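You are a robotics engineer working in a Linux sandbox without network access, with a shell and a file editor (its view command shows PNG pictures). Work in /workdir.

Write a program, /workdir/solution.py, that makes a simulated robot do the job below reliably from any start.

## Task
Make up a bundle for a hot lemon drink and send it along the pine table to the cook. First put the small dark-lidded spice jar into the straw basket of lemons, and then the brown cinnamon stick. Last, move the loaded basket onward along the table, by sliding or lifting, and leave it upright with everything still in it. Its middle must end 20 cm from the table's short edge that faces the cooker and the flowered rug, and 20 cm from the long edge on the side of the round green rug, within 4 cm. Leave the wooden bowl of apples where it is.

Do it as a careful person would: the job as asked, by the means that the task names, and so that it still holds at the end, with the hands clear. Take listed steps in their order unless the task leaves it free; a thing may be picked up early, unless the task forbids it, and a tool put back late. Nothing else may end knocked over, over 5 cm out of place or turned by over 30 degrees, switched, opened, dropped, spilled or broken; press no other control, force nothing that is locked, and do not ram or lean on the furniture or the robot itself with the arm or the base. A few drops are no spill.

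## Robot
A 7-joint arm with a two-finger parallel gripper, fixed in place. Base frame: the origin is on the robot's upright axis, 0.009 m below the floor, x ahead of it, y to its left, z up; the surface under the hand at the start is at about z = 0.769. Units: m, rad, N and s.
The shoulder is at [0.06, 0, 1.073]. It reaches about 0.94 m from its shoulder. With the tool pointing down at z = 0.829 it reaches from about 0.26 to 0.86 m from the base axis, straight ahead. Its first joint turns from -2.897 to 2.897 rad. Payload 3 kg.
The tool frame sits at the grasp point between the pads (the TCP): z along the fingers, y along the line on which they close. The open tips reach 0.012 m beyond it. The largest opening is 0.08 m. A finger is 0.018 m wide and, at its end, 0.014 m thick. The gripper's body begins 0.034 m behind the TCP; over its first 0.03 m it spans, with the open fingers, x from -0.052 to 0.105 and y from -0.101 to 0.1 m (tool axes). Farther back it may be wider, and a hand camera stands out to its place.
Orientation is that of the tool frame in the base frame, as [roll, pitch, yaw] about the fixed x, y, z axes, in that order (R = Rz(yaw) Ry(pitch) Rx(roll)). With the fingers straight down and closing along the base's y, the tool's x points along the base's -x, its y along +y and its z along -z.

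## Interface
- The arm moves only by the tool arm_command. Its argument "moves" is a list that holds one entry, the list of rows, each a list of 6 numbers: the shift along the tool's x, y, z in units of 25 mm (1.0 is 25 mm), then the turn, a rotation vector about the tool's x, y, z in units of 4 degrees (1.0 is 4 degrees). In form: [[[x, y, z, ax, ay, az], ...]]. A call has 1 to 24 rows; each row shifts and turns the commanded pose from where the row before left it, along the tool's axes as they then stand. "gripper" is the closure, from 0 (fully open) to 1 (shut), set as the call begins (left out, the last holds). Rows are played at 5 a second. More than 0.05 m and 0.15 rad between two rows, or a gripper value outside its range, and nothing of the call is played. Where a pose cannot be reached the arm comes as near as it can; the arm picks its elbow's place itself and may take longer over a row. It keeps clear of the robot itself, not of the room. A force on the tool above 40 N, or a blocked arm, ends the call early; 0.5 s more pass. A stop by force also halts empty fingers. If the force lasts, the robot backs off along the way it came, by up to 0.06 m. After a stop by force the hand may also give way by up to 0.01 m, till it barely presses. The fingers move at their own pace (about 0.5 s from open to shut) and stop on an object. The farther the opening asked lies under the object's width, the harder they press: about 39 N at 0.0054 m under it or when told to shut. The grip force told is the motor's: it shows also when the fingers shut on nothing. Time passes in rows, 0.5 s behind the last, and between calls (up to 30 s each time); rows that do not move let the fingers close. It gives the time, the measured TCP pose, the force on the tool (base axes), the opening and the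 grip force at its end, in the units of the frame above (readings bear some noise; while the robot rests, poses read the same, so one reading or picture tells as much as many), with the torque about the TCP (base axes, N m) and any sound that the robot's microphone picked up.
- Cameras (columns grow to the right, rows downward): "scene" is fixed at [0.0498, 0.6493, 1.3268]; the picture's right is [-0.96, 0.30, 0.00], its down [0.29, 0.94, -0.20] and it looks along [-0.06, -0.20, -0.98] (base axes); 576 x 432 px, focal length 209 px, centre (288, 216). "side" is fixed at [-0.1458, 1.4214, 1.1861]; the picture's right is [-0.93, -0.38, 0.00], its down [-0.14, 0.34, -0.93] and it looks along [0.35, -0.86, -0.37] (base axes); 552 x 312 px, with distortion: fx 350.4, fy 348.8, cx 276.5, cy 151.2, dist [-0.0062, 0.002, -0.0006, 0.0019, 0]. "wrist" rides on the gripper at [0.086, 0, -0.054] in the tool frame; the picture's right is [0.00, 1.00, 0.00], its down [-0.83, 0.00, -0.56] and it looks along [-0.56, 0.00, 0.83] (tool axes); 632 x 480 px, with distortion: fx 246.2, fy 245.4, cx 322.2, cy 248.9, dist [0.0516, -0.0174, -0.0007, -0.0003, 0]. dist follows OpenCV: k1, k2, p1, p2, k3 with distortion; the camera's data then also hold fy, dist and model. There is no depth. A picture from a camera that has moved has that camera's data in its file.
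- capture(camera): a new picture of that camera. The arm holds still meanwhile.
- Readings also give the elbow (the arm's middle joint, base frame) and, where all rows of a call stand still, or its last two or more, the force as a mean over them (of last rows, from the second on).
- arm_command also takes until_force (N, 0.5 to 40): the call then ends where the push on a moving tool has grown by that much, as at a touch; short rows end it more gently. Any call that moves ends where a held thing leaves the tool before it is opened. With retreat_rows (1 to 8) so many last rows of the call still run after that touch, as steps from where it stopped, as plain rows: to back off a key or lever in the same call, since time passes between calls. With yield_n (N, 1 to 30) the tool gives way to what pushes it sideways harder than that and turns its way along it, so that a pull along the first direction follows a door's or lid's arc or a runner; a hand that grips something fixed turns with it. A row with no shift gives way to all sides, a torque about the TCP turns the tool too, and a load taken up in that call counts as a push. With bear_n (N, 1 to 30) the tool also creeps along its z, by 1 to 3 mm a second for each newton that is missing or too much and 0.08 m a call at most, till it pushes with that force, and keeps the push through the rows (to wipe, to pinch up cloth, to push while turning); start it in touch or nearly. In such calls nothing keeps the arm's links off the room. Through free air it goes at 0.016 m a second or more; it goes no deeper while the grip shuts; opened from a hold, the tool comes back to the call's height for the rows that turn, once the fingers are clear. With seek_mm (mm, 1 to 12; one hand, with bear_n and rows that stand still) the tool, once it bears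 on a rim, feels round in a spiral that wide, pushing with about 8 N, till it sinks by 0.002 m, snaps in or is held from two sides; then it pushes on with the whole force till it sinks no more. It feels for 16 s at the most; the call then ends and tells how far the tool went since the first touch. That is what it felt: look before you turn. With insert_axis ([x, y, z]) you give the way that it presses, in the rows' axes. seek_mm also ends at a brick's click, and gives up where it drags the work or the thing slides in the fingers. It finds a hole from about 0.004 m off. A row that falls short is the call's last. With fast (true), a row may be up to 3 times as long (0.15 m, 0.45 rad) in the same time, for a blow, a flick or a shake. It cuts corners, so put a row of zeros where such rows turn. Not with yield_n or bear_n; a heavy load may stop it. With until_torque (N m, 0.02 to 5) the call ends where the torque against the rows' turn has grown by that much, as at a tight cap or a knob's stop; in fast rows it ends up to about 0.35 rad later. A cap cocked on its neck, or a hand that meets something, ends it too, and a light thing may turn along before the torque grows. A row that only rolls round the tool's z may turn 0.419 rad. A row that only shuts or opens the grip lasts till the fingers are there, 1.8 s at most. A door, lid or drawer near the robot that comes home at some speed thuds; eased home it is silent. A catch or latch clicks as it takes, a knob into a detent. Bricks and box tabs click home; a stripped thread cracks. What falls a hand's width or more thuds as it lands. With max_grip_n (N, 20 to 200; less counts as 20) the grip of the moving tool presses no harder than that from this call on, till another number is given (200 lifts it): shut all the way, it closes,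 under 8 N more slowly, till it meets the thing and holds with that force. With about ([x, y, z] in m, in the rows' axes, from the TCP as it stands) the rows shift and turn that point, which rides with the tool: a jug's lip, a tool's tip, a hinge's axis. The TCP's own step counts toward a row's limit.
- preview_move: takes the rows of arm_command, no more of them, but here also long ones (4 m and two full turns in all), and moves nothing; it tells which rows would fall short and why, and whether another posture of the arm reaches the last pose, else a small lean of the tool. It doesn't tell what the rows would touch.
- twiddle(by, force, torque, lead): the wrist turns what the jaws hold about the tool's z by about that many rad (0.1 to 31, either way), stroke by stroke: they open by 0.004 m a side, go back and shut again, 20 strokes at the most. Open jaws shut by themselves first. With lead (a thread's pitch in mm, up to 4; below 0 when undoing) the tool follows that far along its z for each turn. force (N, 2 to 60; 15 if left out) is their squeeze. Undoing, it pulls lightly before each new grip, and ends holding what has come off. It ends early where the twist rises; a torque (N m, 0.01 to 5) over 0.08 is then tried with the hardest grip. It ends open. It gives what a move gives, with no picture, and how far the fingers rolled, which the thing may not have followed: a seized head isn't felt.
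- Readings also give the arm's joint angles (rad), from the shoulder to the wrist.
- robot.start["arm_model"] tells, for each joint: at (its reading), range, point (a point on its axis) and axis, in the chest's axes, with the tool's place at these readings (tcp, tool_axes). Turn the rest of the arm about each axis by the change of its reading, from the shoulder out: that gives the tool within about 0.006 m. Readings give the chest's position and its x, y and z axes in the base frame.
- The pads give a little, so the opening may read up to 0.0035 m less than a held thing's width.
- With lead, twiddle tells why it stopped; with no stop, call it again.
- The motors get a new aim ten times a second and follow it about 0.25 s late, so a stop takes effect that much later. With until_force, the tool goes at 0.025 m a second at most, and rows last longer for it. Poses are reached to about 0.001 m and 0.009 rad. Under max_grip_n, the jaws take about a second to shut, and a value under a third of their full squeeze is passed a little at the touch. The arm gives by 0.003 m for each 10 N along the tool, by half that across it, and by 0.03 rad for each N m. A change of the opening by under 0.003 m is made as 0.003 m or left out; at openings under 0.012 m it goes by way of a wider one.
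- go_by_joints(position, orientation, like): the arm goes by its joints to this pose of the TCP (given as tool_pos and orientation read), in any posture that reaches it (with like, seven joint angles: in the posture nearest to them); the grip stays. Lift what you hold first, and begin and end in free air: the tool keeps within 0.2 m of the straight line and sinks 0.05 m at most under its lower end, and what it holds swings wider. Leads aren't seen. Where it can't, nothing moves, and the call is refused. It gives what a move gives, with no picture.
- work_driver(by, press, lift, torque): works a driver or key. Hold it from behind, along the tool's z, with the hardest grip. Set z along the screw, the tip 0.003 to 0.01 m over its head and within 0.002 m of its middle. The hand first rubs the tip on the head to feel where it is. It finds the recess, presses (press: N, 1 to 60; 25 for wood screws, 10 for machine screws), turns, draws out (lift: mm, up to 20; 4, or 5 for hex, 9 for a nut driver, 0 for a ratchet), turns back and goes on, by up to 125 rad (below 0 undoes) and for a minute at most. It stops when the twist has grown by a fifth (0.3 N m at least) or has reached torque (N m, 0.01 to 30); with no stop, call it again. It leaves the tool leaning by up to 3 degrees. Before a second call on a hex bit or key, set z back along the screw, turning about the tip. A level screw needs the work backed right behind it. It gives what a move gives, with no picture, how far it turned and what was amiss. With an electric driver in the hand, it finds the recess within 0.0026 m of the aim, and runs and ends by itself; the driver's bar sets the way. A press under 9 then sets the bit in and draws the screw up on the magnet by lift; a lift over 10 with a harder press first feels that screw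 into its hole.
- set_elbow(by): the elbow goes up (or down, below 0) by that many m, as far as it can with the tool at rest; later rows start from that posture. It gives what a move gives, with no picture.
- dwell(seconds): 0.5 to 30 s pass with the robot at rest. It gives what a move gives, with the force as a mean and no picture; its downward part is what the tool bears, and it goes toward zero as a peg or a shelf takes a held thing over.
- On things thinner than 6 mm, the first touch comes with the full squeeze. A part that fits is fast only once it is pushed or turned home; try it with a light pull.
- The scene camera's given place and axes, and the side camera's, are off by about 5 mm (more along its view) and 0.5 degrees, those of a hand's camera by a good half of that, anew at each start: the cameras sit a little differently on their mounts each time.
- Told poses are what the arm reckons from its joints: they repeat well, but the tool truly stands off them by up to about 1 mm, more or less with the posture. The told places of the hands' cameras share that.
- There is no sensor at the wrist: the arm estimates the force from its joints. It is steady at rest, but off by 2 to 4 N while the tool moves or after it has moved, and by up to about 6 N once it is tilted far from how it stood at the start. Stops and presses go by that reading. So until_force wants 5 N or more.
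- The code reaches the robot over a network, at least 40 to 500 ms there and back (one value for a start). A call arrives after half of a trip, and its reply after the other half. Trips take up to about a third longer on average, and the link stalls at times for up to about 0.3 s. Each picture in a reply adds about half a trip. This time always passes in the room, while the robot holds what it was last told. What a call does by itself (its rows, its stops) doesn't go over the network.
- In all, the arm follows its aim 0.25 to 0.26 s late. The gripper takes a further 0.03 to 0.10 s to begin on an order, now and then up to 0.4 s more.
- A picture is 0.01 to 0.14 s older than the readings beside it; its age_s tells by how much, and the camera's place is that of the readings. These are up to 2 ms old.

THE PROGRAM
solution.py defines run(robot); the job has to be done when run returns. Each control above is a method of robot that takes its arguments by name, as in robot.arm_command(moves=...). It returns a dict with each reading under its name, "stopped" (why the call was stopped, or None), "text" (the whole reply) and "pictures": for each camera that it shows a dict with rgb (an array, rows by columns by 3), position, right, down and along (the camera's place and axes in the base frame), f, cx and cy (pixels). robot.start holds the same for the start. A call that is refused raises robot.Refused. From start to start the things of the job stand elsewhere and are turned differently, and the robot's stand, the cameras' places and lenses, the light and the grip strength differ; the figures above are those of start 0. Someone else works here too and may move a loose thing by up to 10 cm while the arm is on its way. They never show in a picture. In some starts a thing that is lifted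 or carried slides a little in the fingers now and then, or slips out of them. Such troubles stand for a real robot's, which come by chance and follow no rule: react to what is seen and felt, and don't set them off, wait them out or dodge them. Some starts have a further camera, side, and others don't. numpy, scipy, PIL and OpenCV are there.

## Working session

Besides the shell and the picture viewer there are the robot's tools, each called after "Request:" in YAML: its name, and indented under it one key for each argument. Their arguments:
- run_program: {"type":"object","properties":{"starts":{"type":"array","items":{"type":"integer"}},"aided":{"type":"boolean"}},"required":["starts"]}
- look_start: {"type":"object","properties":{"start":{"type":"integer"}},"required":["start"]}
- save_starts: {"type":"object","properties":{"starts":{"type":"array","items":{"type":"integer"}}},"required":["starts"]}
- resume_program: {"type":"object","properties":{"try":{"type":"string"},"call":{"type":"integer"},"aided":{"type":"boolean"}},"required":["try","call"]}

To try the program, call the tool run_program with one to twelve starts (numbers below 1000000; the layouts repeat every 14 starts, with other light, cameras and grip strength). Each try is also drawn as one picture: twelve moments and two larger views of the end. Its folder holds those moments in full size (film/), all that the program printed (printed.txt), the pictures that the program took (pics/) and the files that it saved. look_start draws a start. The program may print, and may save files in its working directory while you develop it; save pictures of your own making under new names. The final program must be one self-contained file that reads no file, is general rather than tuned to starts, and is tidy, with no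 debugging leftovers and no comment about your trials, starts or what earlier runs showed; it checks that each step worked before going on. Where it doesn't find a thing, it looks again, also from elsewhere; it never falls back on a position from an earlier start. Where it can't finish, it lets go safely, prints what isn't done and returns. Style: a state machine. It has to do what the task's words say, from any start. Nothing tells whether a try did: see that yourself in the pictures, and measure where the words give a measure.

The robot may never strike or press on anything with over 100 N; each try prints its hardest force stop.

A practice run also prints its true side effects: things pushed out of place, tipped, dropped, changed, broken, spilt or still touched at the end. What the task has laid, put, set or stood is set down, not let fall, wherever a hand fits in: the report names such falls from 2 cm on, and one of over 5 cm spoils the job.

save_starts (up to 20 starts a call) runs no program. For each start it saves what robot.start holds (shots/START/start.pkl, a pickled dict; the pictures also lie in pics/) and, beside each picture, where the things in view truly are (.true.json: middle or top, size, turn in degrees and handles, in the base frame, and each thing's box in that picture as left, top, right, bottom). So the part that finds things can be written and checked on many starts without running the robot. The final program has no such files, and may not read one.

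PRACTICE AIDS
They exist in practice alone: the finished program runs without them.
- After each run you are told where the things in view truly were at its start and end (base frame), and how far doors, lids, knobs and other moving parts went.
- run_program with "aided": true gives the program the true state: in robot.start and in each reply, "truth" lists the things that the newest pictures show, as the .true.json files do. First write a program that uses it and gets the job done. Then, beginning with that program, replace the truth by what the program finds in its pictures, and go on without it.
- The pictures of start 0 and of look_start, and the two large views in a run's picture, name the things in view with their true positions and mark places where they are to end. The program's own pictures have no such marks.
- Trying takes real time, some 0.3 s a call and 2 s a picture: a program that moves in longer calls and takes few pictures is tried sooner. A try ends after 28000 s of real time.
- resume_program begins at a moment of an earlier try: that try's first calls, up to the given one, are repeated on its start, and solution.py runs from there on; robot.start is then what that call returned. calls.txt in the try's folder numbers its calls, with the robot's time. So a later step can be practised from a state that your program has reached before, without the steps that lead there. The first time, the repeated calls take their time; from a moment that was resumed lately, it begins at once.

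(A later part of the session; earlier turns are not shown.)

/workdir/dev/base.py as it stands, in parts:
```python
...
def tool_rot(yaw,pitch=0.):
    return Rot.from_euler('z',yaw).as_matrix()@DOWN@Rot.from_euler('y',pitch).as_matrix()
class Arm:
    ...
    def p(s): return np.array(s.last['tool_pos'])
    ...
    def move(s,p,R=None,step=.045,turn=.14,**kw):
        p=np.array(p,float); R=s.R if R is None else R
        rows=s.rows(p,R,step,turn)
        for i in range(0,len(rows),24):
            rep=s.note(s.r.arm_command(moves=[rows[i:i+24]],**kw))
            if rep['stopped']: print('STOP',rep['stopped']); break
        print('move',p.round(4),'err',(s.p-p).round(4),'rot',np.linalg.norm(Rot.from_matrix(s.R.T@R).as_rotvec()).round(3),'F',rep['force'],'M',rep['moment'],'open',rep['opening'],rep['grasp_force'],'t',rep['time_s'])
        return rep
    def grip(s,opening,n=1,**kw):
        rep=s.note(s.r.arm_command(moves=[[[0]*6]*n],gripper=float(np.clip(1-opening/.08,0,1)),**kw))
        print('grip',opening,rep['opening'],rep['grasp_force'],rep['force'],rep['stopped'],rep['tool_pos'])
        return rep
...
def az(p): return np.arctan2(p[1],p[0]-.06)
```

View /workdir/tmp/a.png

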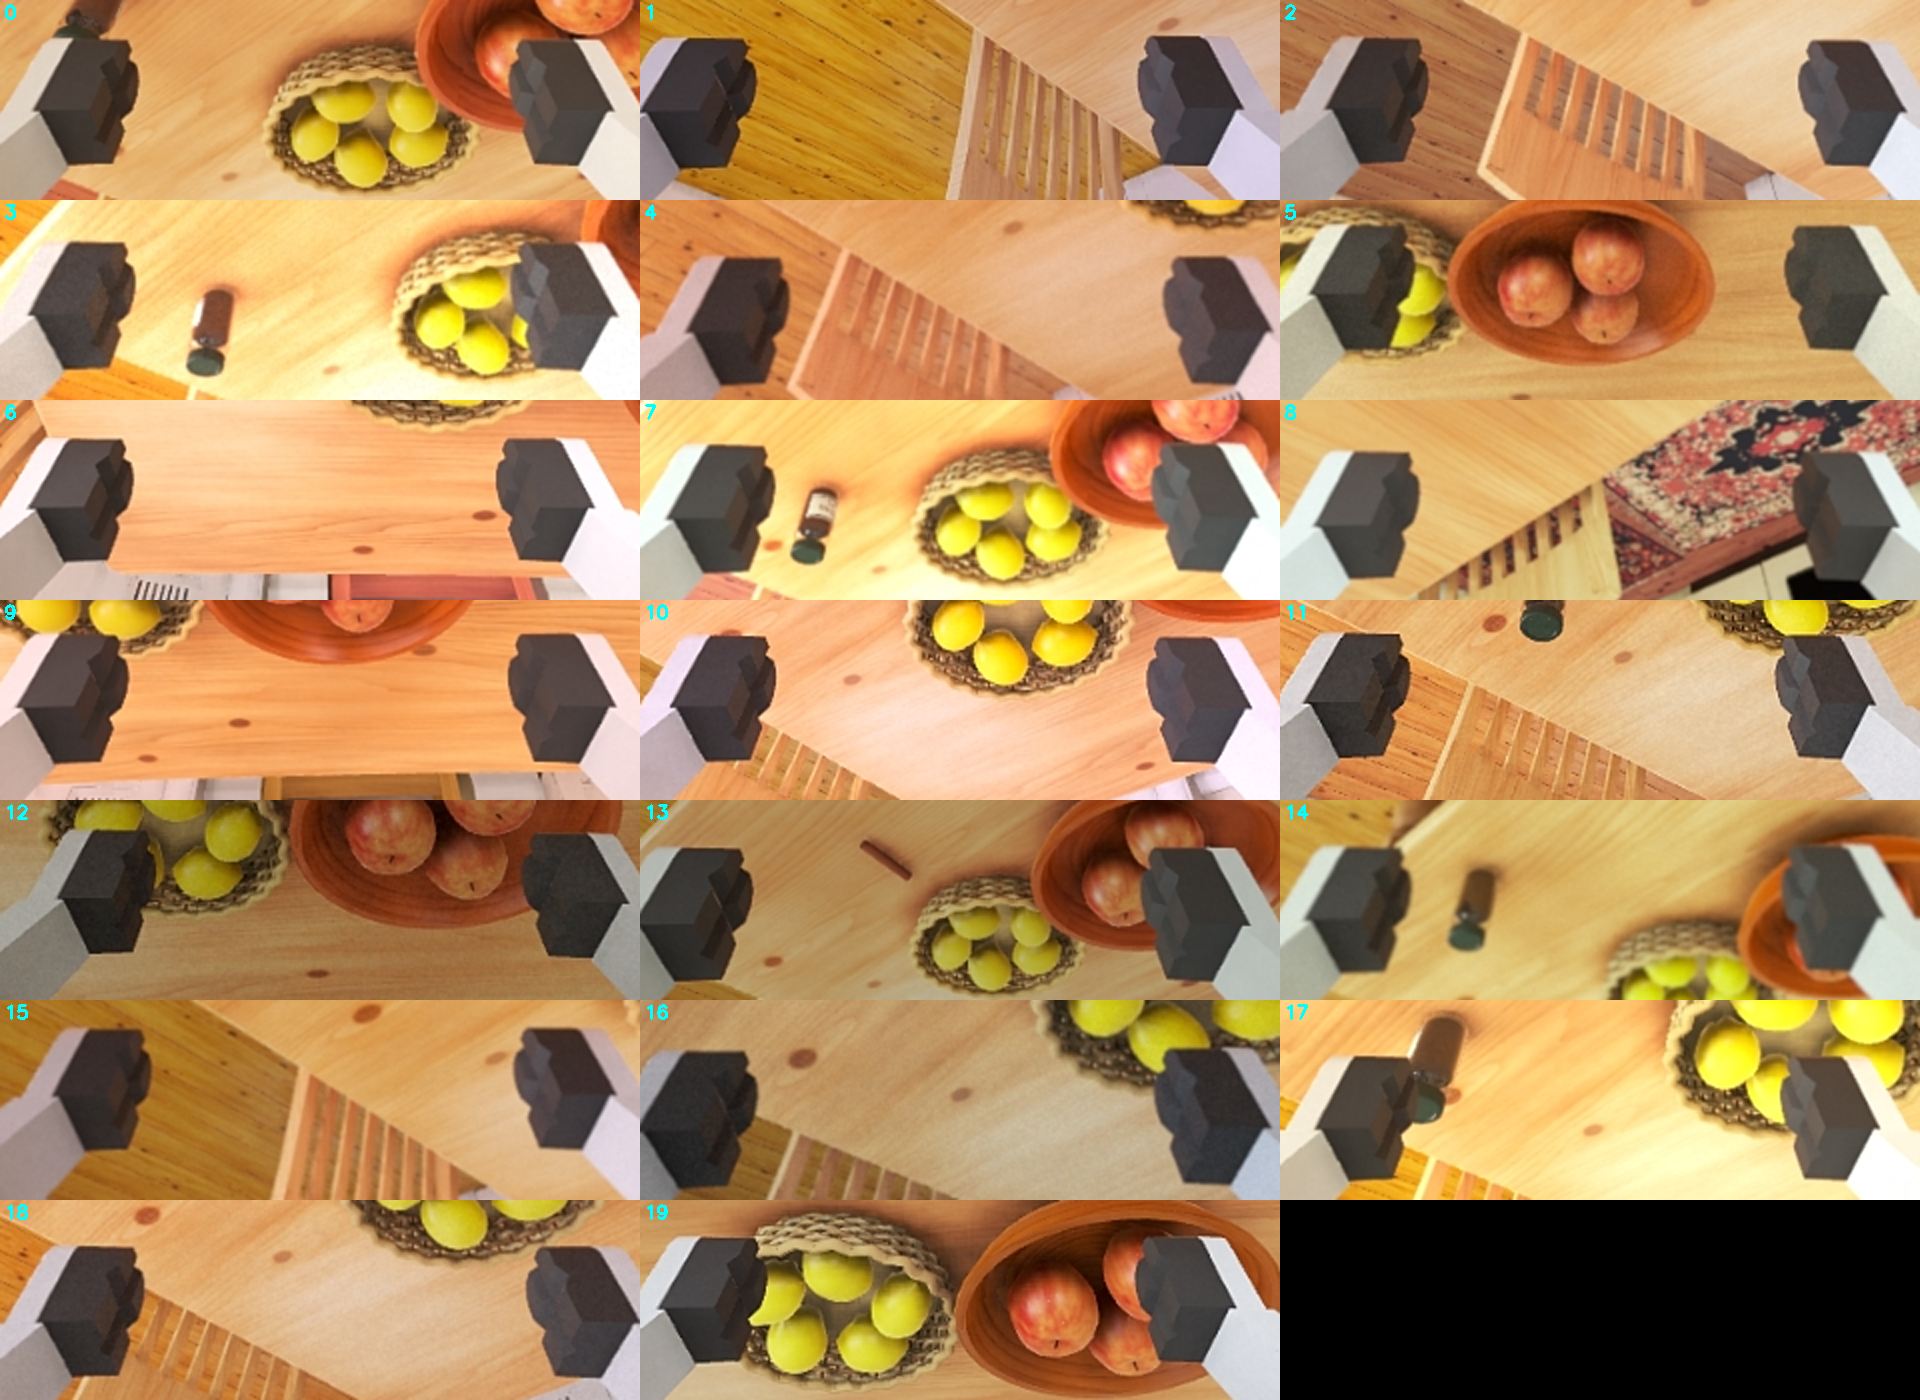

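```bash
cd /workdir; cat > dev/aided.py <<'E'
from scipy import ndimage
def unit(a): return np.stack([np.cos(a),np.sin(a)],-1)
def wrap(a,per=2*np.pi): return (a+per/2)%per-per/2
def P(xy,z): return np.array([xy[0],xy[1],z])
SH=np.array([.06,0])
def clip(xy,z):
    r=np.linalg.norm(xy-SH); m=np.sqrt(.71**2-(z+.207-1.073)**2)+.08
    return SH+(xy-SH)*np.clip(r,.27,m)/r
def room_fn(b,rad,lem):
    g=np.arange(-150,151)*.001; X,Y=np.meshgrid(g+b[0],g+b[1],indexing='ij'); M=np.zeros(X.shape,bool)
    for t in lem:
        (x,y,_),(l,w,_),(c,s)=t['centre'],t['size'],unit(np.radians(t['yaw']))
        M|=(((X-x)*c+(Y-y)*s)/(l/2-.002))**2+((-(X-x)*s+(Y-y)*c)/(w/2))**2<1
    D=np.minimum((ndimage.distance_transform_edt(~M)-ndimage.distance_transform_edt(M))*.001,rad*.82-np.hypot(X-b[0],Y-b[1]))
    def room(p):
        i=np.clip(np.round((p-b)/.001).astype(int)+150,0,300); return D[i[...,0],i[...,1]]
    return room
def plan(b,room,L,gap,jar=None):
    g=np.arange(-50,51)*.002; pts=np.stack(np.meshgrid(g,g),-1).reshape(-1,2)+b
    J=pts[room(pts)>.023] if jar is None else np.array([jar]); mj=room(J)-.022 if jar is None else np.array([1.])
    pts=pts[room(pts)>.008]; best=(-9,)
    xs=np.linspace(.010,.016-L,12)
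    S=np.array([[x,0,.006] for x in xs]+[[x,y,0] for x in(-.009,0,.009) for y in (-.021,.021)])
    for a in gap+np.radians(np.arange(-60,61,3)):
        d,n=unit(a),unit(a+np.pi/2)
        m=(room(pts[:,None]+S[:,:1]*d+S[:,1:2]*n)-S[:,2]).min(1); k=np.argsort(-m)[:200]
        rel=J[None]-pts[k][:,None]; x,y=rel@d,rel@n
        m1=np.hypot(x-np.clip(x,xs[-1],xs[0]),y)-.028
        m2=np.minimum(-x-.05,np.hypot(np.minimum(x+.052,0),np.maximum(abs(y)-.02,0))-.022)
        tot=np.minimum(np.minimum(m[k][:,None],mj[None]),np.minimum(m1,m2))
        i,j=np.unravel_index(tot.argmax(),tot.shape)
        if tot[i,j]>best[0]: best=(tot[i,j],pts[k][i],a,J[j])
    print('PLAN margin',round(best[0],4),'tcp',(best[1]-b).round(3),'da',round(np.degrees(best[2]-gap)),'jar',(best[3]-b).round(3))
    return best[1:]
def run(robot):
    a=Arm(robot); T=a.truth; log=[]
    def cap(label):
        rep=a.cap(); log.append(dict(label=label,truth=list(T.values()),seen=rep['truth'],opening=a.last['opening'],p=a.last['tool_pos'],o=a.last['orientation'])); json.dump(log,open('log.json','w'))
        print('  CAP',label,[(t['name'][:4],t['centre'],t['yaw'],t['tilt']) for t in rep['truth'] if t['name'][:4] in('clov','stra','cinn')])
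        return rep
    def xy(n): return np.array(T[n]['centre'][:2])
    t0=az(a.p)
    for t in [t0,t0-.45,t0+.45]:
        a.move(P(SH+.42*unit(t),1.25),tool_rot(t)); cap('sweep')
    z=T['pine table']['top'][2]; ty=np.radians(T['pine table']['yaw']); u=unit(ty); v=unit(ty+np.pi/2)
    corner=np.array(T['pine table']['top'][:2])-.171*u+.609*v
    for k in [.42,.1,-.22]:
        a.move(P(u*(corner@u+.05)+k*v,1.25),tool_rot(ty)); cap('survey')
    def look(c,h,back,label,yaw=None):
        t=az(c) if yaw is None else yaw
        a.move(P(clip(c-back*unit(t),z+h),z+h),tool_rot(t)); return cap(label)
    def basket(label):
        for _ in range(3):
            b=xy('straw basket'); rep=look(b,.2,.02,label)
            if np.linalg.norm(b-xy('straw basket'))<.005: break
        b=xy('straw basket'); return b,room_fn(b,rad,[t for t in rep['truth'] if t['name']=='lemon'])
    rad=np.mean(T['straw basket']['size'][:2])/2; L=T['cinnamon quill']['size'][1]
    b,room=basket('basket')
    an=np.radians(T['straw basket']['yaw']+np.arange(160,230)); gap=an[room(b+.62*rad*unit(an)).argmax()]
    q=b+.69*rad*unit(gap); R=tool_rot(gap+np.pi); print('GAP',np.degrees(gap-ty),room(q))
    a.move(P(q,z+.085),R,gripper=1); cap('spread_hover'); a.move(P(q,z+.034),R,step=.004,until_force=5); a.grip(.036); a.grip(.028); a.move(P(q,z+.1),R,step=.02); a.grip(.08)
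    b,room=basket('basket')
    _,_,jq=plan(b,room,L,gap); jq=jq-b
    j=xy('cloves jar'); look(j,.2,-.04,'jar')
    for _ in range(3):
        j=xy('cloves jar'); look(j,.125,0,'jar_hover')
        if np.linalg.norm(j-xy('cloves jar'))<.003: break
    a.move(P(j,z+.072),step=.015); a.grip(0); cap('jar_grip')
    a.move(P(j,z+.16),step=.02)
    look(b,.2,-.02,'basket_jarheld'); q=xy('straw basket')+jq; R=tool_rot(az(b))
    a.move(P(q,z+.15),R,step=.03); cap('basket_jarhover'); q=xy('straw basket')+jq; a.move(P(q,z+.15),R); a.move(P(q,z+.09),R,step=.01)
    a.move(P(q,z+.07),R,step=.002,until_force=5); a.grip(.058); a.move(P(q,z+.14),step=.02); a.grip(.08)
    b,room=basket('basket_jar')
    q,ga,_=plan(b,room,L,gap,xy('cloves jar')); q=q-b
    look(xy('cinnamon quill'),.2,-.04,'stick')
    for _ in range(3):
        s=xy('cinnamon quill'); sy=np.radians(T['cinnamon quill']['yaw']+90); sy=az(s)+wrap(sy-az(s),np.pi)
        g=s-(L/2-.013)*unit(sy)
        a.move(P(g,z+.1),tool_rot(sy),gripper=.55); cap('stick_hover')
        if np.linalg.norm(s-xy('cinnamon quill'))<.003: break
    a.move(P(g,z+.03),tool_rot(sy),step=.015); cap('stick_low')
    a.move(P(g,z+.005),tool_rot(sy),step=.002,until_force=5); a.move(a.p+[0,0,.001]); a.grip(0,max_grip_n=20); cap('stick_grip')
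    a.move(P(g,z+.125),step=.02); cap('stick_held')
    look(b,.2,.02,'basket_stickheld'); q=q+xy('straw basket'); R=tool_rot(ga+np.pi)
    a.move(P(q,z+.115),R,step=.03); cap('basket_stickhover')
    a.move(P(q,z+.018),R,step=.0045,until_force=5); cap('stick_down')
    a.grip(.018); cap('stick_let'); a.move(P(q,z+.13),R,step=.012); a.grip(.08,max_grip_n=200)
    b,room=basket('basket_full')
    an=ty+np.radians(np.arange(235,305)); ga=an[room(b+.66*rad*unit(an)).argmax()]; d=unit(ga); print('GRIP',np.degrees(ga-ty),room(b+.66*rad*d))
    R=Rot.from_rotvec(np.radians(18)*P(unit(ga+np.pi/2),0)).as_matrix()@tool_rot(ga+np.pi/2)
    for leg in range(2):
        off=(rad-.006)*d; h=P(b+off,z+.044)
        a.move(h-.06*R[:,2],R,gripper=.65); cap('rim_hover'); a.move(h,R,step=.005,until_force=6); a.grip(0); cap('rim_grip')
        b=xy('straw basket'); off=a.p[:2]-b; zz=a.p[2]+.002; print('OFF',off@d,off@unit(ga+np.pi/2),rad)
        for w in [[b+u*(.115-(b-corner)@u)],[corner+.115*u-.36*v,corner+.2*u-.2*v]][leg]:
            a.move(P(w+off,zz),R,step=.015); cap('slide')
        a.grip(.026); a.move(a.p-.09*R[:,2],R,step=.015); a.grip(.08)
        b,room=basket('basket_moved')
E
cat dev/base.py dev/aided.py > solution.py
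```

```text
(no output)
```

Request:
run_program:
  starts: [0,8]
  aided: true

```text
start 0: the program ran to its end; ended at 141 s after 94 calls; force stops 0; side effects: none; picture: runs/004_start0/film.png
truly, at the start (base frame, m): cloves jar middle [0.349, 0.284, 0.812], turned 106.0 degrees; straw basket middle [0.554, 0.555, 0.796], turned 45.0 degrees; cinnamon quill middle [0.038, 0.572, 0.775], turned -116.0 degrees; pine table top [0.25, 0.489, 0.769], turned 45.0 degrees; red apple middle [0.29, 0.714, 0.836], turned -175.0 degrees; red apple middle [0.376, 0.683, 0.838], turned -45.0 degrees; teak fruit bowl middle [0.341, 0.718, 0.813], turned 45.0 degrees
truly, at the end (base frame, m): cloves jar middle [-0.009, 0.806, 0.817], turned 115.0 degrees; straw basket middle [-0.019, 0.799, 0.796], turned 51.0 degrees; cinnamon quill middle [-0.006, 0.649, 0.775], turned -63.0 degrees; pine table top [0.25, 0.489, 0.769], turned 45.0 degrees; lemon middle [0.006, 0.741, 0.801], turned -6.0 degrees; lemon middle [0.049, 0.799, 0.803], turned 51.0 degrees; lemon middle [-0.085, 0.773, 0.801], turned -109.0 degrees; lemon middle [-0.068, 0.849, 0.802], turned -166.0 degrees; lemon middle [0.011, 0.868, 0.801], turned 126.0 degrees; red apple middle [0.29, 0.714, 0.836], turned -175.0 degrees; teak fruit bowl middle [0.341, 0.718, 0.813], turned 45.0 degrees; red apple middle [0.362, 0.763, 0.836], turned 65.0 degrees; red apple middle [0.376, 0.683, 0.838], turned -45.0 degrees
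.05] open 0.0086 38.9 t 108.9
  CAP slide [('clov', [0.341, 0.334, 0.818], 114.0, 1), ('stra', [0.33, 0.328, 0.797], 51.0, 1), ('cinn', [0.071, 0.572, 0.774], 65.0, 90)]
grip 0.026 0.0256 0.0 [0.9, 2.0, -0.3] None [0.4247, 0.2647, 0.8146]
move [0.4463 0.2472 0.9002] err [-0.0002 -0.0005 -0.0004] rot 0.007 F [1.3, 1.7, -0.6] M [-0.11, 0.18, 0.14] open 0.0256 0.1 t 112.9
grip 0.08 0.0797 0.0 [1.3, 1.6, -0.5] None [0.4463, 0.2469, 0.8998]
move [0.3173 0.3126 0.969 ] err [ 0.0004 -0.0008  0.001 ] rot 0.005 F [0.8, -0.1, -0.9] M [0.12, 0.12, 0.0] open 0.0797 0.0 t 115.9
  CAP basket_moved [('clov', [0.341, 0.334, 0.817], 114.0, 0), ('stra', [0.33, 0.328, 0.796], 51.0, 0), ('cinn', [0.071, 0.572, 0.774], 65.0, 90)]
move [0.4342 0.2436 0.8701] err [-0.0003 -0.0007 -0.0011] rot 0.009 F [0.8, 0.9, -0.7] M [0.08, 0.23, 0.0] open 0.0277 0.1 t 117.7
  CAP rim_hover [('clov', [0.341, 0.334, 0.817], 114.0, 0), ('stra', [0.33, 0.328, 0.796], 51.0, 0), ('cinn', [0.071, 0.572, 0.774], 65.0, 90)]
move [0.4198 0.2553 0.813 ] err [0.0003 0.0002 0.0007] rot 0.004 F [0.0, 0.4, 0.1] M [0.15, 0.02, 0.03] open 0.0277 0.1 t 121.1
grip 0 0.0086 39.6 [1.7, 3.2, 0.4] None [0.4204, 0.2565, 0.8139]
  CAP rim_grip [('clov', [0.341, 0.334, 0.817], 114.0, 0), ('stra', [0.331, 0.327, 0.796], 51.0, 0), ('cinn', [0.071, 0.572, 0.774], 65.0, 90)]
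OFF 0.11384393652326673 0.0014724526771390661 0.1215
move [0.1237 0.555  0.8159] err [0.0016 0.0003 0.0065] rot 0.012 F [0.7, 0.4, -8.2] M [-0.47, -0.42, 0.13] open 0.0088 39.1 t 130.5
  CAP slide [('clov', [0.046, 0.633, 0.828], 114.0, 1), ('stra', [0.036, 0.626, 0.807], 51.0, 1), ('cinn', [-0.001, 0.636, 0.774], 131.0, 90)]
move [0.0707 0.7282 0.8159] err [-0.0001  0.0004 -0.0005] rot 0.003 F [1.2, 2.1, -8.9] M [-0.65, -0.33, 0.09] open 0.0083 39.0 t 134.1
  CAP slide [('clov', [-0.008, 0.806, 0.823], 115.0, 3), ('stra', [-0.019, 0.799, 0.802], 51.0, 3), ('cinn', [-0.006, 0.649, 0.775], -63.0, 49)]
grip 0.026 0.0263 0.1 [0.9, 2.6, -1.4] None [0.0696, 0.729, 0.8161]
move [0.0912 0.7115 0.9017] err [ 0.0007 -0.0004 -0.0003] rot 0.005 F [-0.9, -0.1, -0.6] M [0.08, 0.05, 0.06] open 0.0263 0.1 t 138.1
grip 0.08 0.0796 0.0 [-1.0, -0.2, -0.5] None [0.0917, 0.7112, 0.9015]
move [-0.017   0.7787  0.969 ] err [ 0.0009 -0.0004  0.0012] rot 0.009 F [0.1, 0.9, -0.9] M [-0.01, -0.06, 0.09] open 0.0796 0.0 t 141.1
  CAP basket_moved [('clov', [-0.009, 0.806, 0.817], 115.0, 0), ('stra', [-0.019, 0.799, 0.796], 51.0, 0), ('cinn', [-0.006, 0.649, 0.775], -63.0, 49)]

start 8: the program ran to its end; ended at 151 s after 94 calls; force stops 0; side effects: none; picture: runs/004_start8/film.png
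truly, at the start (base frame, m): cloves jar middle [0.351, -0.285, 0.802], turned -174.0 degrees; straw basket middle [0.462, -0.58, 0.784], turned -45.0 degrees; cinnamon quill middle [0.206, -0.243, 0.766], turned -36.0 degrees; pine table top [0.397, -0.276, 0.76], turned -45.0 degrees
truly, at the end (base frame, m): cloves jar middle [0.715, -0.012, 0.807], turned 179.0 degrees; straw basket middle [0.708, -0.007, 0.784], turned -38.0 degrees; cinnamon quill middle [0.677, 0.022, 0.77], turned 84.0 degrees; pine table top [0.397, -0.276, 0.76], turned -45.0 degrees; lemon middle [0.652, -0.039, 0.79], turned -104.0 degrees; lemon middle [0.709, -0.071, 0.792], turned -36.0 degrees; lemon middle [0.697, 0.055, 0.789], turned 153.0 degrees; lemon middle [0.756, 0.038, 0.79], turned 101.0 degrees; lemon middle [0.773, -0.033, 0.79], turned 33.0 degrees; red apple middle [0.622, -0.317, 0.826], turned 95.0 degrees; teak fruit bowl middle [0.626, -0.367, 0.804], turned -45.0 degrees; red apple middle [0.671, -0.388, 0.826], turned -25.0 degrees; red apple middle [0.591, -0.402, 0.828], turned -135.0 degrees
 3.9] None [0.1805, -0.4504, 0.806]
move [ 0.1634 -0.4723  0.8916] err [-0.0011 -0.002   0.0015] rot 0.013 F [-0.3, 0.1, 3.6] M [-0.22, 0.19, 0.11] open 0.0258 0.1 t 121.0
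grip 0.08 0.0794 0.0 [-0.7, 0.5, 3.1] None [0.1621, -0.4742, 0.8929]
move [ 0.2272 -0.3391  0.96  ] err [ 0.0014 -0.0004 -0.0001] rot 0.007 F [0.9, -0.3, 3.5] M [-0.01, 0.17, -0.03] open 0.0794 0.0 t 124.2
  CAP basket_moved [('clov', [0.243, -0.362, 0.807], 179.0, 0), ('stra', [0.236, -0.357, 0.784], -38.0, 0), ('cinn', [0.205, -0.329, 0.77], 84.0, 0)]
move [ 0.1575 -0.4575  0.8611] err [ 0.0002  0.0002 -0.0008] rot 0.009 F [-1.4, 2.1, 1.7] M [-0.29, 0.03, 0.03] open 0.0281 0.1 t 126.6
  CAP rim_hover [('clov', [0.243, -0.362, 0.807], 179.0, 0), ('stra', [0.236, -0.357, 0.784], -38.0, 0), ('cinn', [0.205, -0.329, 0.77], 84.0, 0)]
STOP stopped in row 12: the force on the tool changed by as much as was asked; the commanded pose now lies on the row's line, as far along as the tool got
move [ 0.1689 -0.4429  0.804 ] err [-0.0013 -0.0003  0.0057] rot 0.002 F [0.2, 1.3, 1.7] M [-0.19, 0.09, -0.02] open 0.0281 0.4 t 130.4
grip 0 0.0072 31.5 [1.0, 1.4, 1.2] None [0.1678, -0.4434, 0.81]
  CAP rim_grip [('clov', [0.243, -0.363, 0.807], 178.0, 0), ('stra', [0.235, -0.358, 0.784], -38.0, 0), ('cinn', [0.205, -0.329, 0.77], 84.0, 0)]
OFF 0.10866856949989831 -0.0003768326495604746 0.11499999999999999
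move [ 0.4663 -0.1457  0.812 ] err [ 0.0014 -0.0016  0.0023] rot 0.01 F [-0.1, 1.2, -3.9] M [-0.47, 0.47, 0.03] open 0.0076 32.2 t 139.5
  CAP slide [('clov', [0.545, -0.067, 0.809], 178.0, 1), ('stra', [0.537, -0.062, 0.786], -39.0, 1), ('cinn', [0.506, -0.034, 0.772], 84.0, 1)]
move [ 0.6395 -0.0927  0.812 ] err [-0.0002 -0.0002 -0.0007] rot 0.004 F [-1.2, 1.9, -1.9] M [-0.63, 0.37, 0.02] open 0.0072 32.3 t 143.4
  CAP slide [('clov', [0.715, -0.011, 0.807], 178.0, 0), ('stra', [0.707, -0.007, 0.785], -38.0, 0), ('cinn', [0.677, 0.022, 0.771], 84.0, 0)]
grip 0.026 0.0262 0.1 [-1.0, 1.9, 3.5] None [0.6394, -0.0929, 0.8117]
move [ 0.6223 -0.1148  0.8973] err [-0.0002 -0.0004  0.0004] rot 0.006 F [-0.1, 2.3, 1.6] M [-0.2, 0.19, 0.04] open 0.0262 0.0 t 147.2
grip 0.08 0.0798 0.0 [-0.4, 2.2, 1.7] None [0.6222, -0.1153, 0.8977]
move [ 0.688  -0.0068  0.96  ] err [ 0.0006 -0.0003 -0.0004] rot 0.007 F [-1.2, 0.5, 2.8] M [-0.03, 0.02, 0.09] open 0.0798 0.0 t 150.6
  CAP basket_moved [('clov', [0.715, -0.012, 0.807], 179.0, 0), ('stra', [0.708, -0.007, 0.784], -38.0, 0), ('cinn', [0.677, 0.022, 0.77], 84.0, 0)]
```

```bash
cd /workdir; for s in 0 8; do echo == $s; grep -v '^move' runs/004_start$s/printed.txt | grep -v -E 'sweep|survey' | sed -E "s/the force on the tool changed.*/touch/; s/\('stra[^)]*\),? ?//" | cut -c1-150 | head -42; done; grep -B1 'CAP stick_down' runs/004_start*/printed.txt | cut -c1-200
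```

```text
== 0
  CAP basket [('clov', [0.349, 0.284, 0.812], 106.0, 0), ('cinn', [0.038, 0.572, 0.775], -116.0, 0)]
GAP 198.0 0.015
  CAP spread_hover [('clov', [0.349, 0.284, 0.812], 106.0, 0), ('cinn', [0.038, 0.572, 0.775], -116.0, 0)]
grip 0.036 0.036 0.0 [0.4, -0.1, 0.4] None [0.5171, 0.4804, 0.8037]
grip 0.028 0.028 0.1 [0.4, -0.1, 0.4] None [0.517, 0.4804, 0.8037]
grip 0.08 0.08 0.0 [1.5, 0.6, -0.4] None [0.5164, 0.4799, 0.869]
  CAP basket [('clov', [0.349, 0.284, 0.812], 106.0, 0), ('cinn', [0.038, 0.572, 0.775], -116.0, 0)]
PLAN margin 0.0032 tcp [-0.04 -0.07] da 6 jar [0.01  0.004]
  CAP jar [('clov', [0.349, 0.284, 0.812], 106.0, 0), ('cinn', [0.038, 0.572, 0.775], -116.0, 0)]
  CAP jar_hover [('clov', [0.349, 0.284, 0.812], 106.0, 0), ('cinn', [0.038, 0.572, 0.775], -116.0, 0)]
grip 0 0.044 39.0 [0.6, 0.7, -0.2] None [0.349, 0.2839, 0.8412]
  CAP jar_grip [('clov', [0.349, 0.283, 0.812], 106.0, 0), ('cinn', [0.038, 0.572, 0.775], -116.0, 0)]
  CAP basket_jarheld [('clov', [0.568, 0.569, 0.939], 109.0, 1), ('cinn', [0.038, 0.572, 0.775], -116.0, 0)]
  CAP basket_jarhover [('clov', [0.564, 0.558, 0.89], 109.0, 1), ('cinn', [0.038, 0.572, 0.775], -116.0, 0)]
STOP stopped in row 10: touch
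grip 0.058 0.058 0.0 [0.2, -0.1, -0.4] None [0.564, 0.5594, 0.8464]
grip 0.08 0.08 0.1 [0.7, 0.5, -0.3] None [0.5641, 0.5587, 0.909]
  CAP basket_jar [('clov', [0.564, 0.558, 0.817], 110.0, 0), ('cinn', [0.038, 0.572, 0.775], -116.0, 0)]
PLAN margin 0.0031 tcp [-0.04 -0.07] da 15 jar [0.01  0.003]
  CAP stick [('clov', [0.564, 0.558, 0.817], 110.0, 0), ('cinn', [0.038, 0.572, 0.775], -116.0, 0)]
  CAP stick_hover [('clov', [0.564, 0.558, 0.817], 110.0, 0), ('cinn', [0.038, 0.572, 0.775], -116.0, 0)]
  CAP stick_low [('clov', [0.564, 0.558, 0.817], 110.0, 0), ('cinn', [0.038, 0.572, 0.775], -116.0, 0)]
STOP stopped in row 11: touch
grip 0 0.0091 21.9 [0.1, -0.4, -0.3] None [0.0619, 0.5605, 0.7827]
  CAP stick_grip [('clov', [0.564, 0.558, 0.817], 110.0, 0), ('cinn', [0.038, 0.572, 0.775], -116.0, 0)]
  CAP stick_held [('clov', [0.564, 0.558, 0.817], 110.0, 0), ('cinn', [0.038, 0.572, 0.887], -116.0, 0)]
STOP stopped in row 3: the held thing left the tool; the commanded pose is now the measured one
  CAP basket_stickheld [('clov', [0.564, 0.558, 0.817], 110.0, 0), ('cinn', [0.071, 0.572, 0.774], 65.0, 90)]
  CAP basket_stickhover [('clov', [0.564, 0.558, 0.817], 110.0, 0), ('cinn', [0.071, 0.572, 0.774], 65.0, 90)]
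STOP stopped in row 22: touch
  CAP stick_down [('clov', [0.564, 0.558, 0.817], 110.0, 0), ('cinn', [0.071, 0.572, 0.774], 65.0, 90)]
grip 0.018 0.018 0.1 [0.1, 0.4, 0.5] None [0.5134, 0.4851, 0.7944]
  CAP stick_let [('clov', [0.564, 0.558, 0.817], 110.0, 0), ('cinn', [0.071, 0.572, 0.774], 65.0, 90)]
grip 0.08 0.0797 0.1 [1.0, 0.0, 0.5] None [0.5149, 0.4846, 0.8982]
  CAP basket_full [('clov', [0.564, 0.558, 0.817], 110.0, 0), ('cinn', [0.071, 0.572, 0.774], 65.0, 90)]
GRIP 276.0 0.008
  CAP rim_hover [('clov', [0.564, 0.558, 0.817], 110.0, 0), ('cinn', [0.071, 0.572, 0.774], 65.0, 90)]
grip 0 0.0086 38.9 [0.3, 0.3, -0.2] None [0.6441, 0.4826, 0.8137]
  CAP rim_grip [('clov', [0.56, 0.552, 0.817], 114.0, 0), ('cinn', [0.071, 0.572, 0.774], 65.0, 90)]
OFF 0.11380549372711764 0.01057731523246758 0.1215
  CAP slide [('clov', [0.341, 0.334, 0.818], 114.0, 1), ('cinn', [0.071, 0.572, 0.774], 65.0, 90)]
grip 0.026 0.0256 0.0 [0.9, 2.0, -0.3] None [0.4247, 0.2647, 0.8146]
== 8
  CAP basket [('clov', [0.351, -0.285, 0.802], -174.0, 0), ('cinn', [0.206, -0.243, 0.766], -36.0, 0)]
GAP 198.0 0.014694723792954487
  CAP spread_hover [('clov', [0.351, -0.285, 0.802], -174.0, 0), ('cinn', [0.206, -0.243, 0.766], -36.0, 0)]
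grip 0.036 0.0361 0.1 [-0.1, 2.1, 3.8] None [0.3915, -0.5444, 0.7934]
grip 0.028 0.0281 0.0 [0.1, 2.0, 3.5] None [0.3915, -0.5444, 0.7934]
grip 0.08 0.0798 0.1 [0.4, 0.6, 2.3] None [0.3911, -0.5439, 0.8601]
  CAP basket [('clov', [0.351, -0.285, 0.802], -174.0, 0), ('cinn', [0.206, -0.243, 0.766], -36.0, 0)]
PLAN margin 0.0031 tcp [-0.062  0.04 ] da 15 jar [ 0.004 -0.008]
  CAP jar [('clov', [0.351, -0.285, 0.802], -174.0, 0), ('cinn', [0.206, -0.243, 0.766], -36.0, 0)]
  CAP jar_hover [('clov', [0.351, -0.285, 0.802], -174.0, 0), ('cinn', [0.206, -0.243, 0.766], -36.0, 0)]
grip 0 0.0433 32.0 [0.3, 0.8, 4.0] None [0.3508, -0.2846, 0.8326]
  CAP jar_grip [('clov', [0.35, -0.285, 0.802], -174.0, 0), ('cinn', [0.206, -0.243, 0.766], -36.0, 0)]
  CAP basket_jarheld [('clov', [0.474, -0.596, 0.93], 175.0, 0), ('cinn', [0.206, -0.243, 0.766], -36.0, 0)]
  CAP basket_jarhover [('clov', [0.467, -0.587, 0.88], 175.0, 0), ('cinn', [0.206, -0.243, 0.766], -36.0, 0)]
STOP stopped in row 10: touch
grip 0.058 0.0585 0.2 [-0.3, 0.5, 2.5] None [0.4679, -0.5879, 0.837]
grip 0.08 0.0802 0.1 [1.2, 3.4, 0.7] None [0.4673, -0.5889, 0.9001]
  CAP basket_jar [('clov', [0.467, -0.588, 0.807], 175.0, 0), ('cinn', [0.206, -0.243, 0.766], -36.0, 0)]
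PLAN margin 0.0031 tcp [-0.062  0.04 ] da 15 jar [ 0.004 -0.008]
  CAP stick [('clov', [0.467, -0.588, 0.807], 175.0, 0), ('cinn', [0.206, -0.243, 0.766], -36.0, 0)]
  CAP stick_hover [('clov', [0.467, -0.588, 0.807], 175.0, 0), ('cinn', [0.206, -0.243, 0.766], -36.0, 0)]
  CAP stick_low [('clov', [0.467, -0.588, 0.807], 175.0, 0), ('cinn', [0.206, -0.243, 0.766], -36.0, 0)]
STOP stopped in row 11: touch
grip 0 0.011 16.6 [-2.4, 2.5, 4.4] None [0.2234, -0.2186, 0.7729]
  CAP stick_grip [('clov', [0.467, -0.588, 0.807], 175.0, 0), ('cinn', [0.207, -0.244, 0.766], -36.0, 0)]
  CAP stick_held [('clov', [0.467, -0.588, 0.807], 175.0, 0), ('cinn', [0.206, -0.243, 0.879], -36.0, 0)]
  CAP basket_stickheld [('clov', [0.467, -0.588, 0.807], 175.0, 0), ('cinn', [0.469, -0.589, 0.954], 35.0, 0)]
  CAP basket_stickhover [('clov', [0.467, -0.588, 0.807], 175.0, 0), ('cinn', [0.43, -0.547, 0.868], 78.0, 0)]
  CAP stick_down [('clov', [0.467, -0.588, 0.807], 175.0, 0), ('cinn', [0.431, -0.548, 0.773], 78.0, 1)]
grip 0.018 0.0179 0.0 [-0.8, 0.9, 7.4] None [0.4019, -0.5408, 0.7796]
  CAP stick_let [('clov', [0.467, -0.588, 0.807], 175.0, 0), ('cinn', [0.431, -0.548, 0.77], 77.0, 0)]
grip 0.08 0.0798 0.0 [-0.5, 0.0, 2.4] None [0.4001, -0.5404, 0.8878]
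  CAP basket_full [('clov', [0.467, -0.588, 0.807], 175.0, 0), ('cinn', [0.431, -0.548, 0.77], 77.0, 0)]
GRIP 277.0 0.006
  CAP rim_hover [('clov', [0.467, -0.588, 0.807], 175.0, 0), ('cinn', [0.431, -0.548, 0.77], 77.0, 0)]
grip 0 0.008 32.1 [-0.1, -0.8, 3.3] None [0.3965, -0.6655, 0.8047]
  CAP rim_grip [('clov', [0.46, -0.577, 0.807], 179.0, 0), ('cinn', [0.421, -0.544, 0.77], 84.0, 0)]
OFF 0.10784821734280256 0.013829751117775988 0.11499999999999999
  CAP slide [('clov', [0.243, -0.362, 0.807], 178.0, 0), ('cinn', [0.205, -0.329, 0.771], 84.0, 0)]
grip 0.026 0.0258 0.1 [-0.5, 0.7, 3.9] None [0.1805, -0.4504, 0.806]
grip 0.08 0.0794 0.0 [-0.7, 0.5, 3.1] None [0.1621, -0.4742, 0.8929]
  CAP basket_moved [('clov', [0.243, -0.362, 0.807], 179.0, 0), ('cinn', [0.205, -0.329, 0.77], 84.0, 0)]
runs/004_start0/printed.txt-move [0.514 0.485 0.787] err [ 0.0004 -0.0003  0.0072] rot 0.005 F [0.0, 0.7, -0.8] M [0.04, 0.09, 0.05] open 0.0 24.7 t 89.5
runs/004_start0/printed.txt:  CAP stick_down [('clov', [0.564, 0.558, 0.817], 110.0, 0), ('stra', [0.554, 0.555, 0.796], 45.0, 0), ('cinn', [0.071, 0.572, 0.774], 65.0, 90)]
--
runs/004_start8/printed.txt-move [ 0.401 -0.54   0.778] err [ 0.0006 -0.0008  0.0019] rot 0.011 F [-0.5, 1.2, 7.0] M [-0.36, 0.14, 0.1] open 0.0106 18.6 t 93.6
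runs/004_start8/printed.txt:  CAP stick_down [('clov', [0.467, -0.588, 0.807], 175.0, 0), ('stra', [0.463, -0.58, 0.784], -45.0, 0), ('cinn', [0.431, -0.548, 0.773], 78.0, 1)]
```

```bash
cd /workdir; cat > dev/quiet.py <<'E'
import builtins
def print(*a):
    with open('out.txt','a') as f: builtins.print(*a,file=f)
E
cat dev/quiet.py dev/base.py dev/aided.py > solution.py
```

```text
(no output)
```

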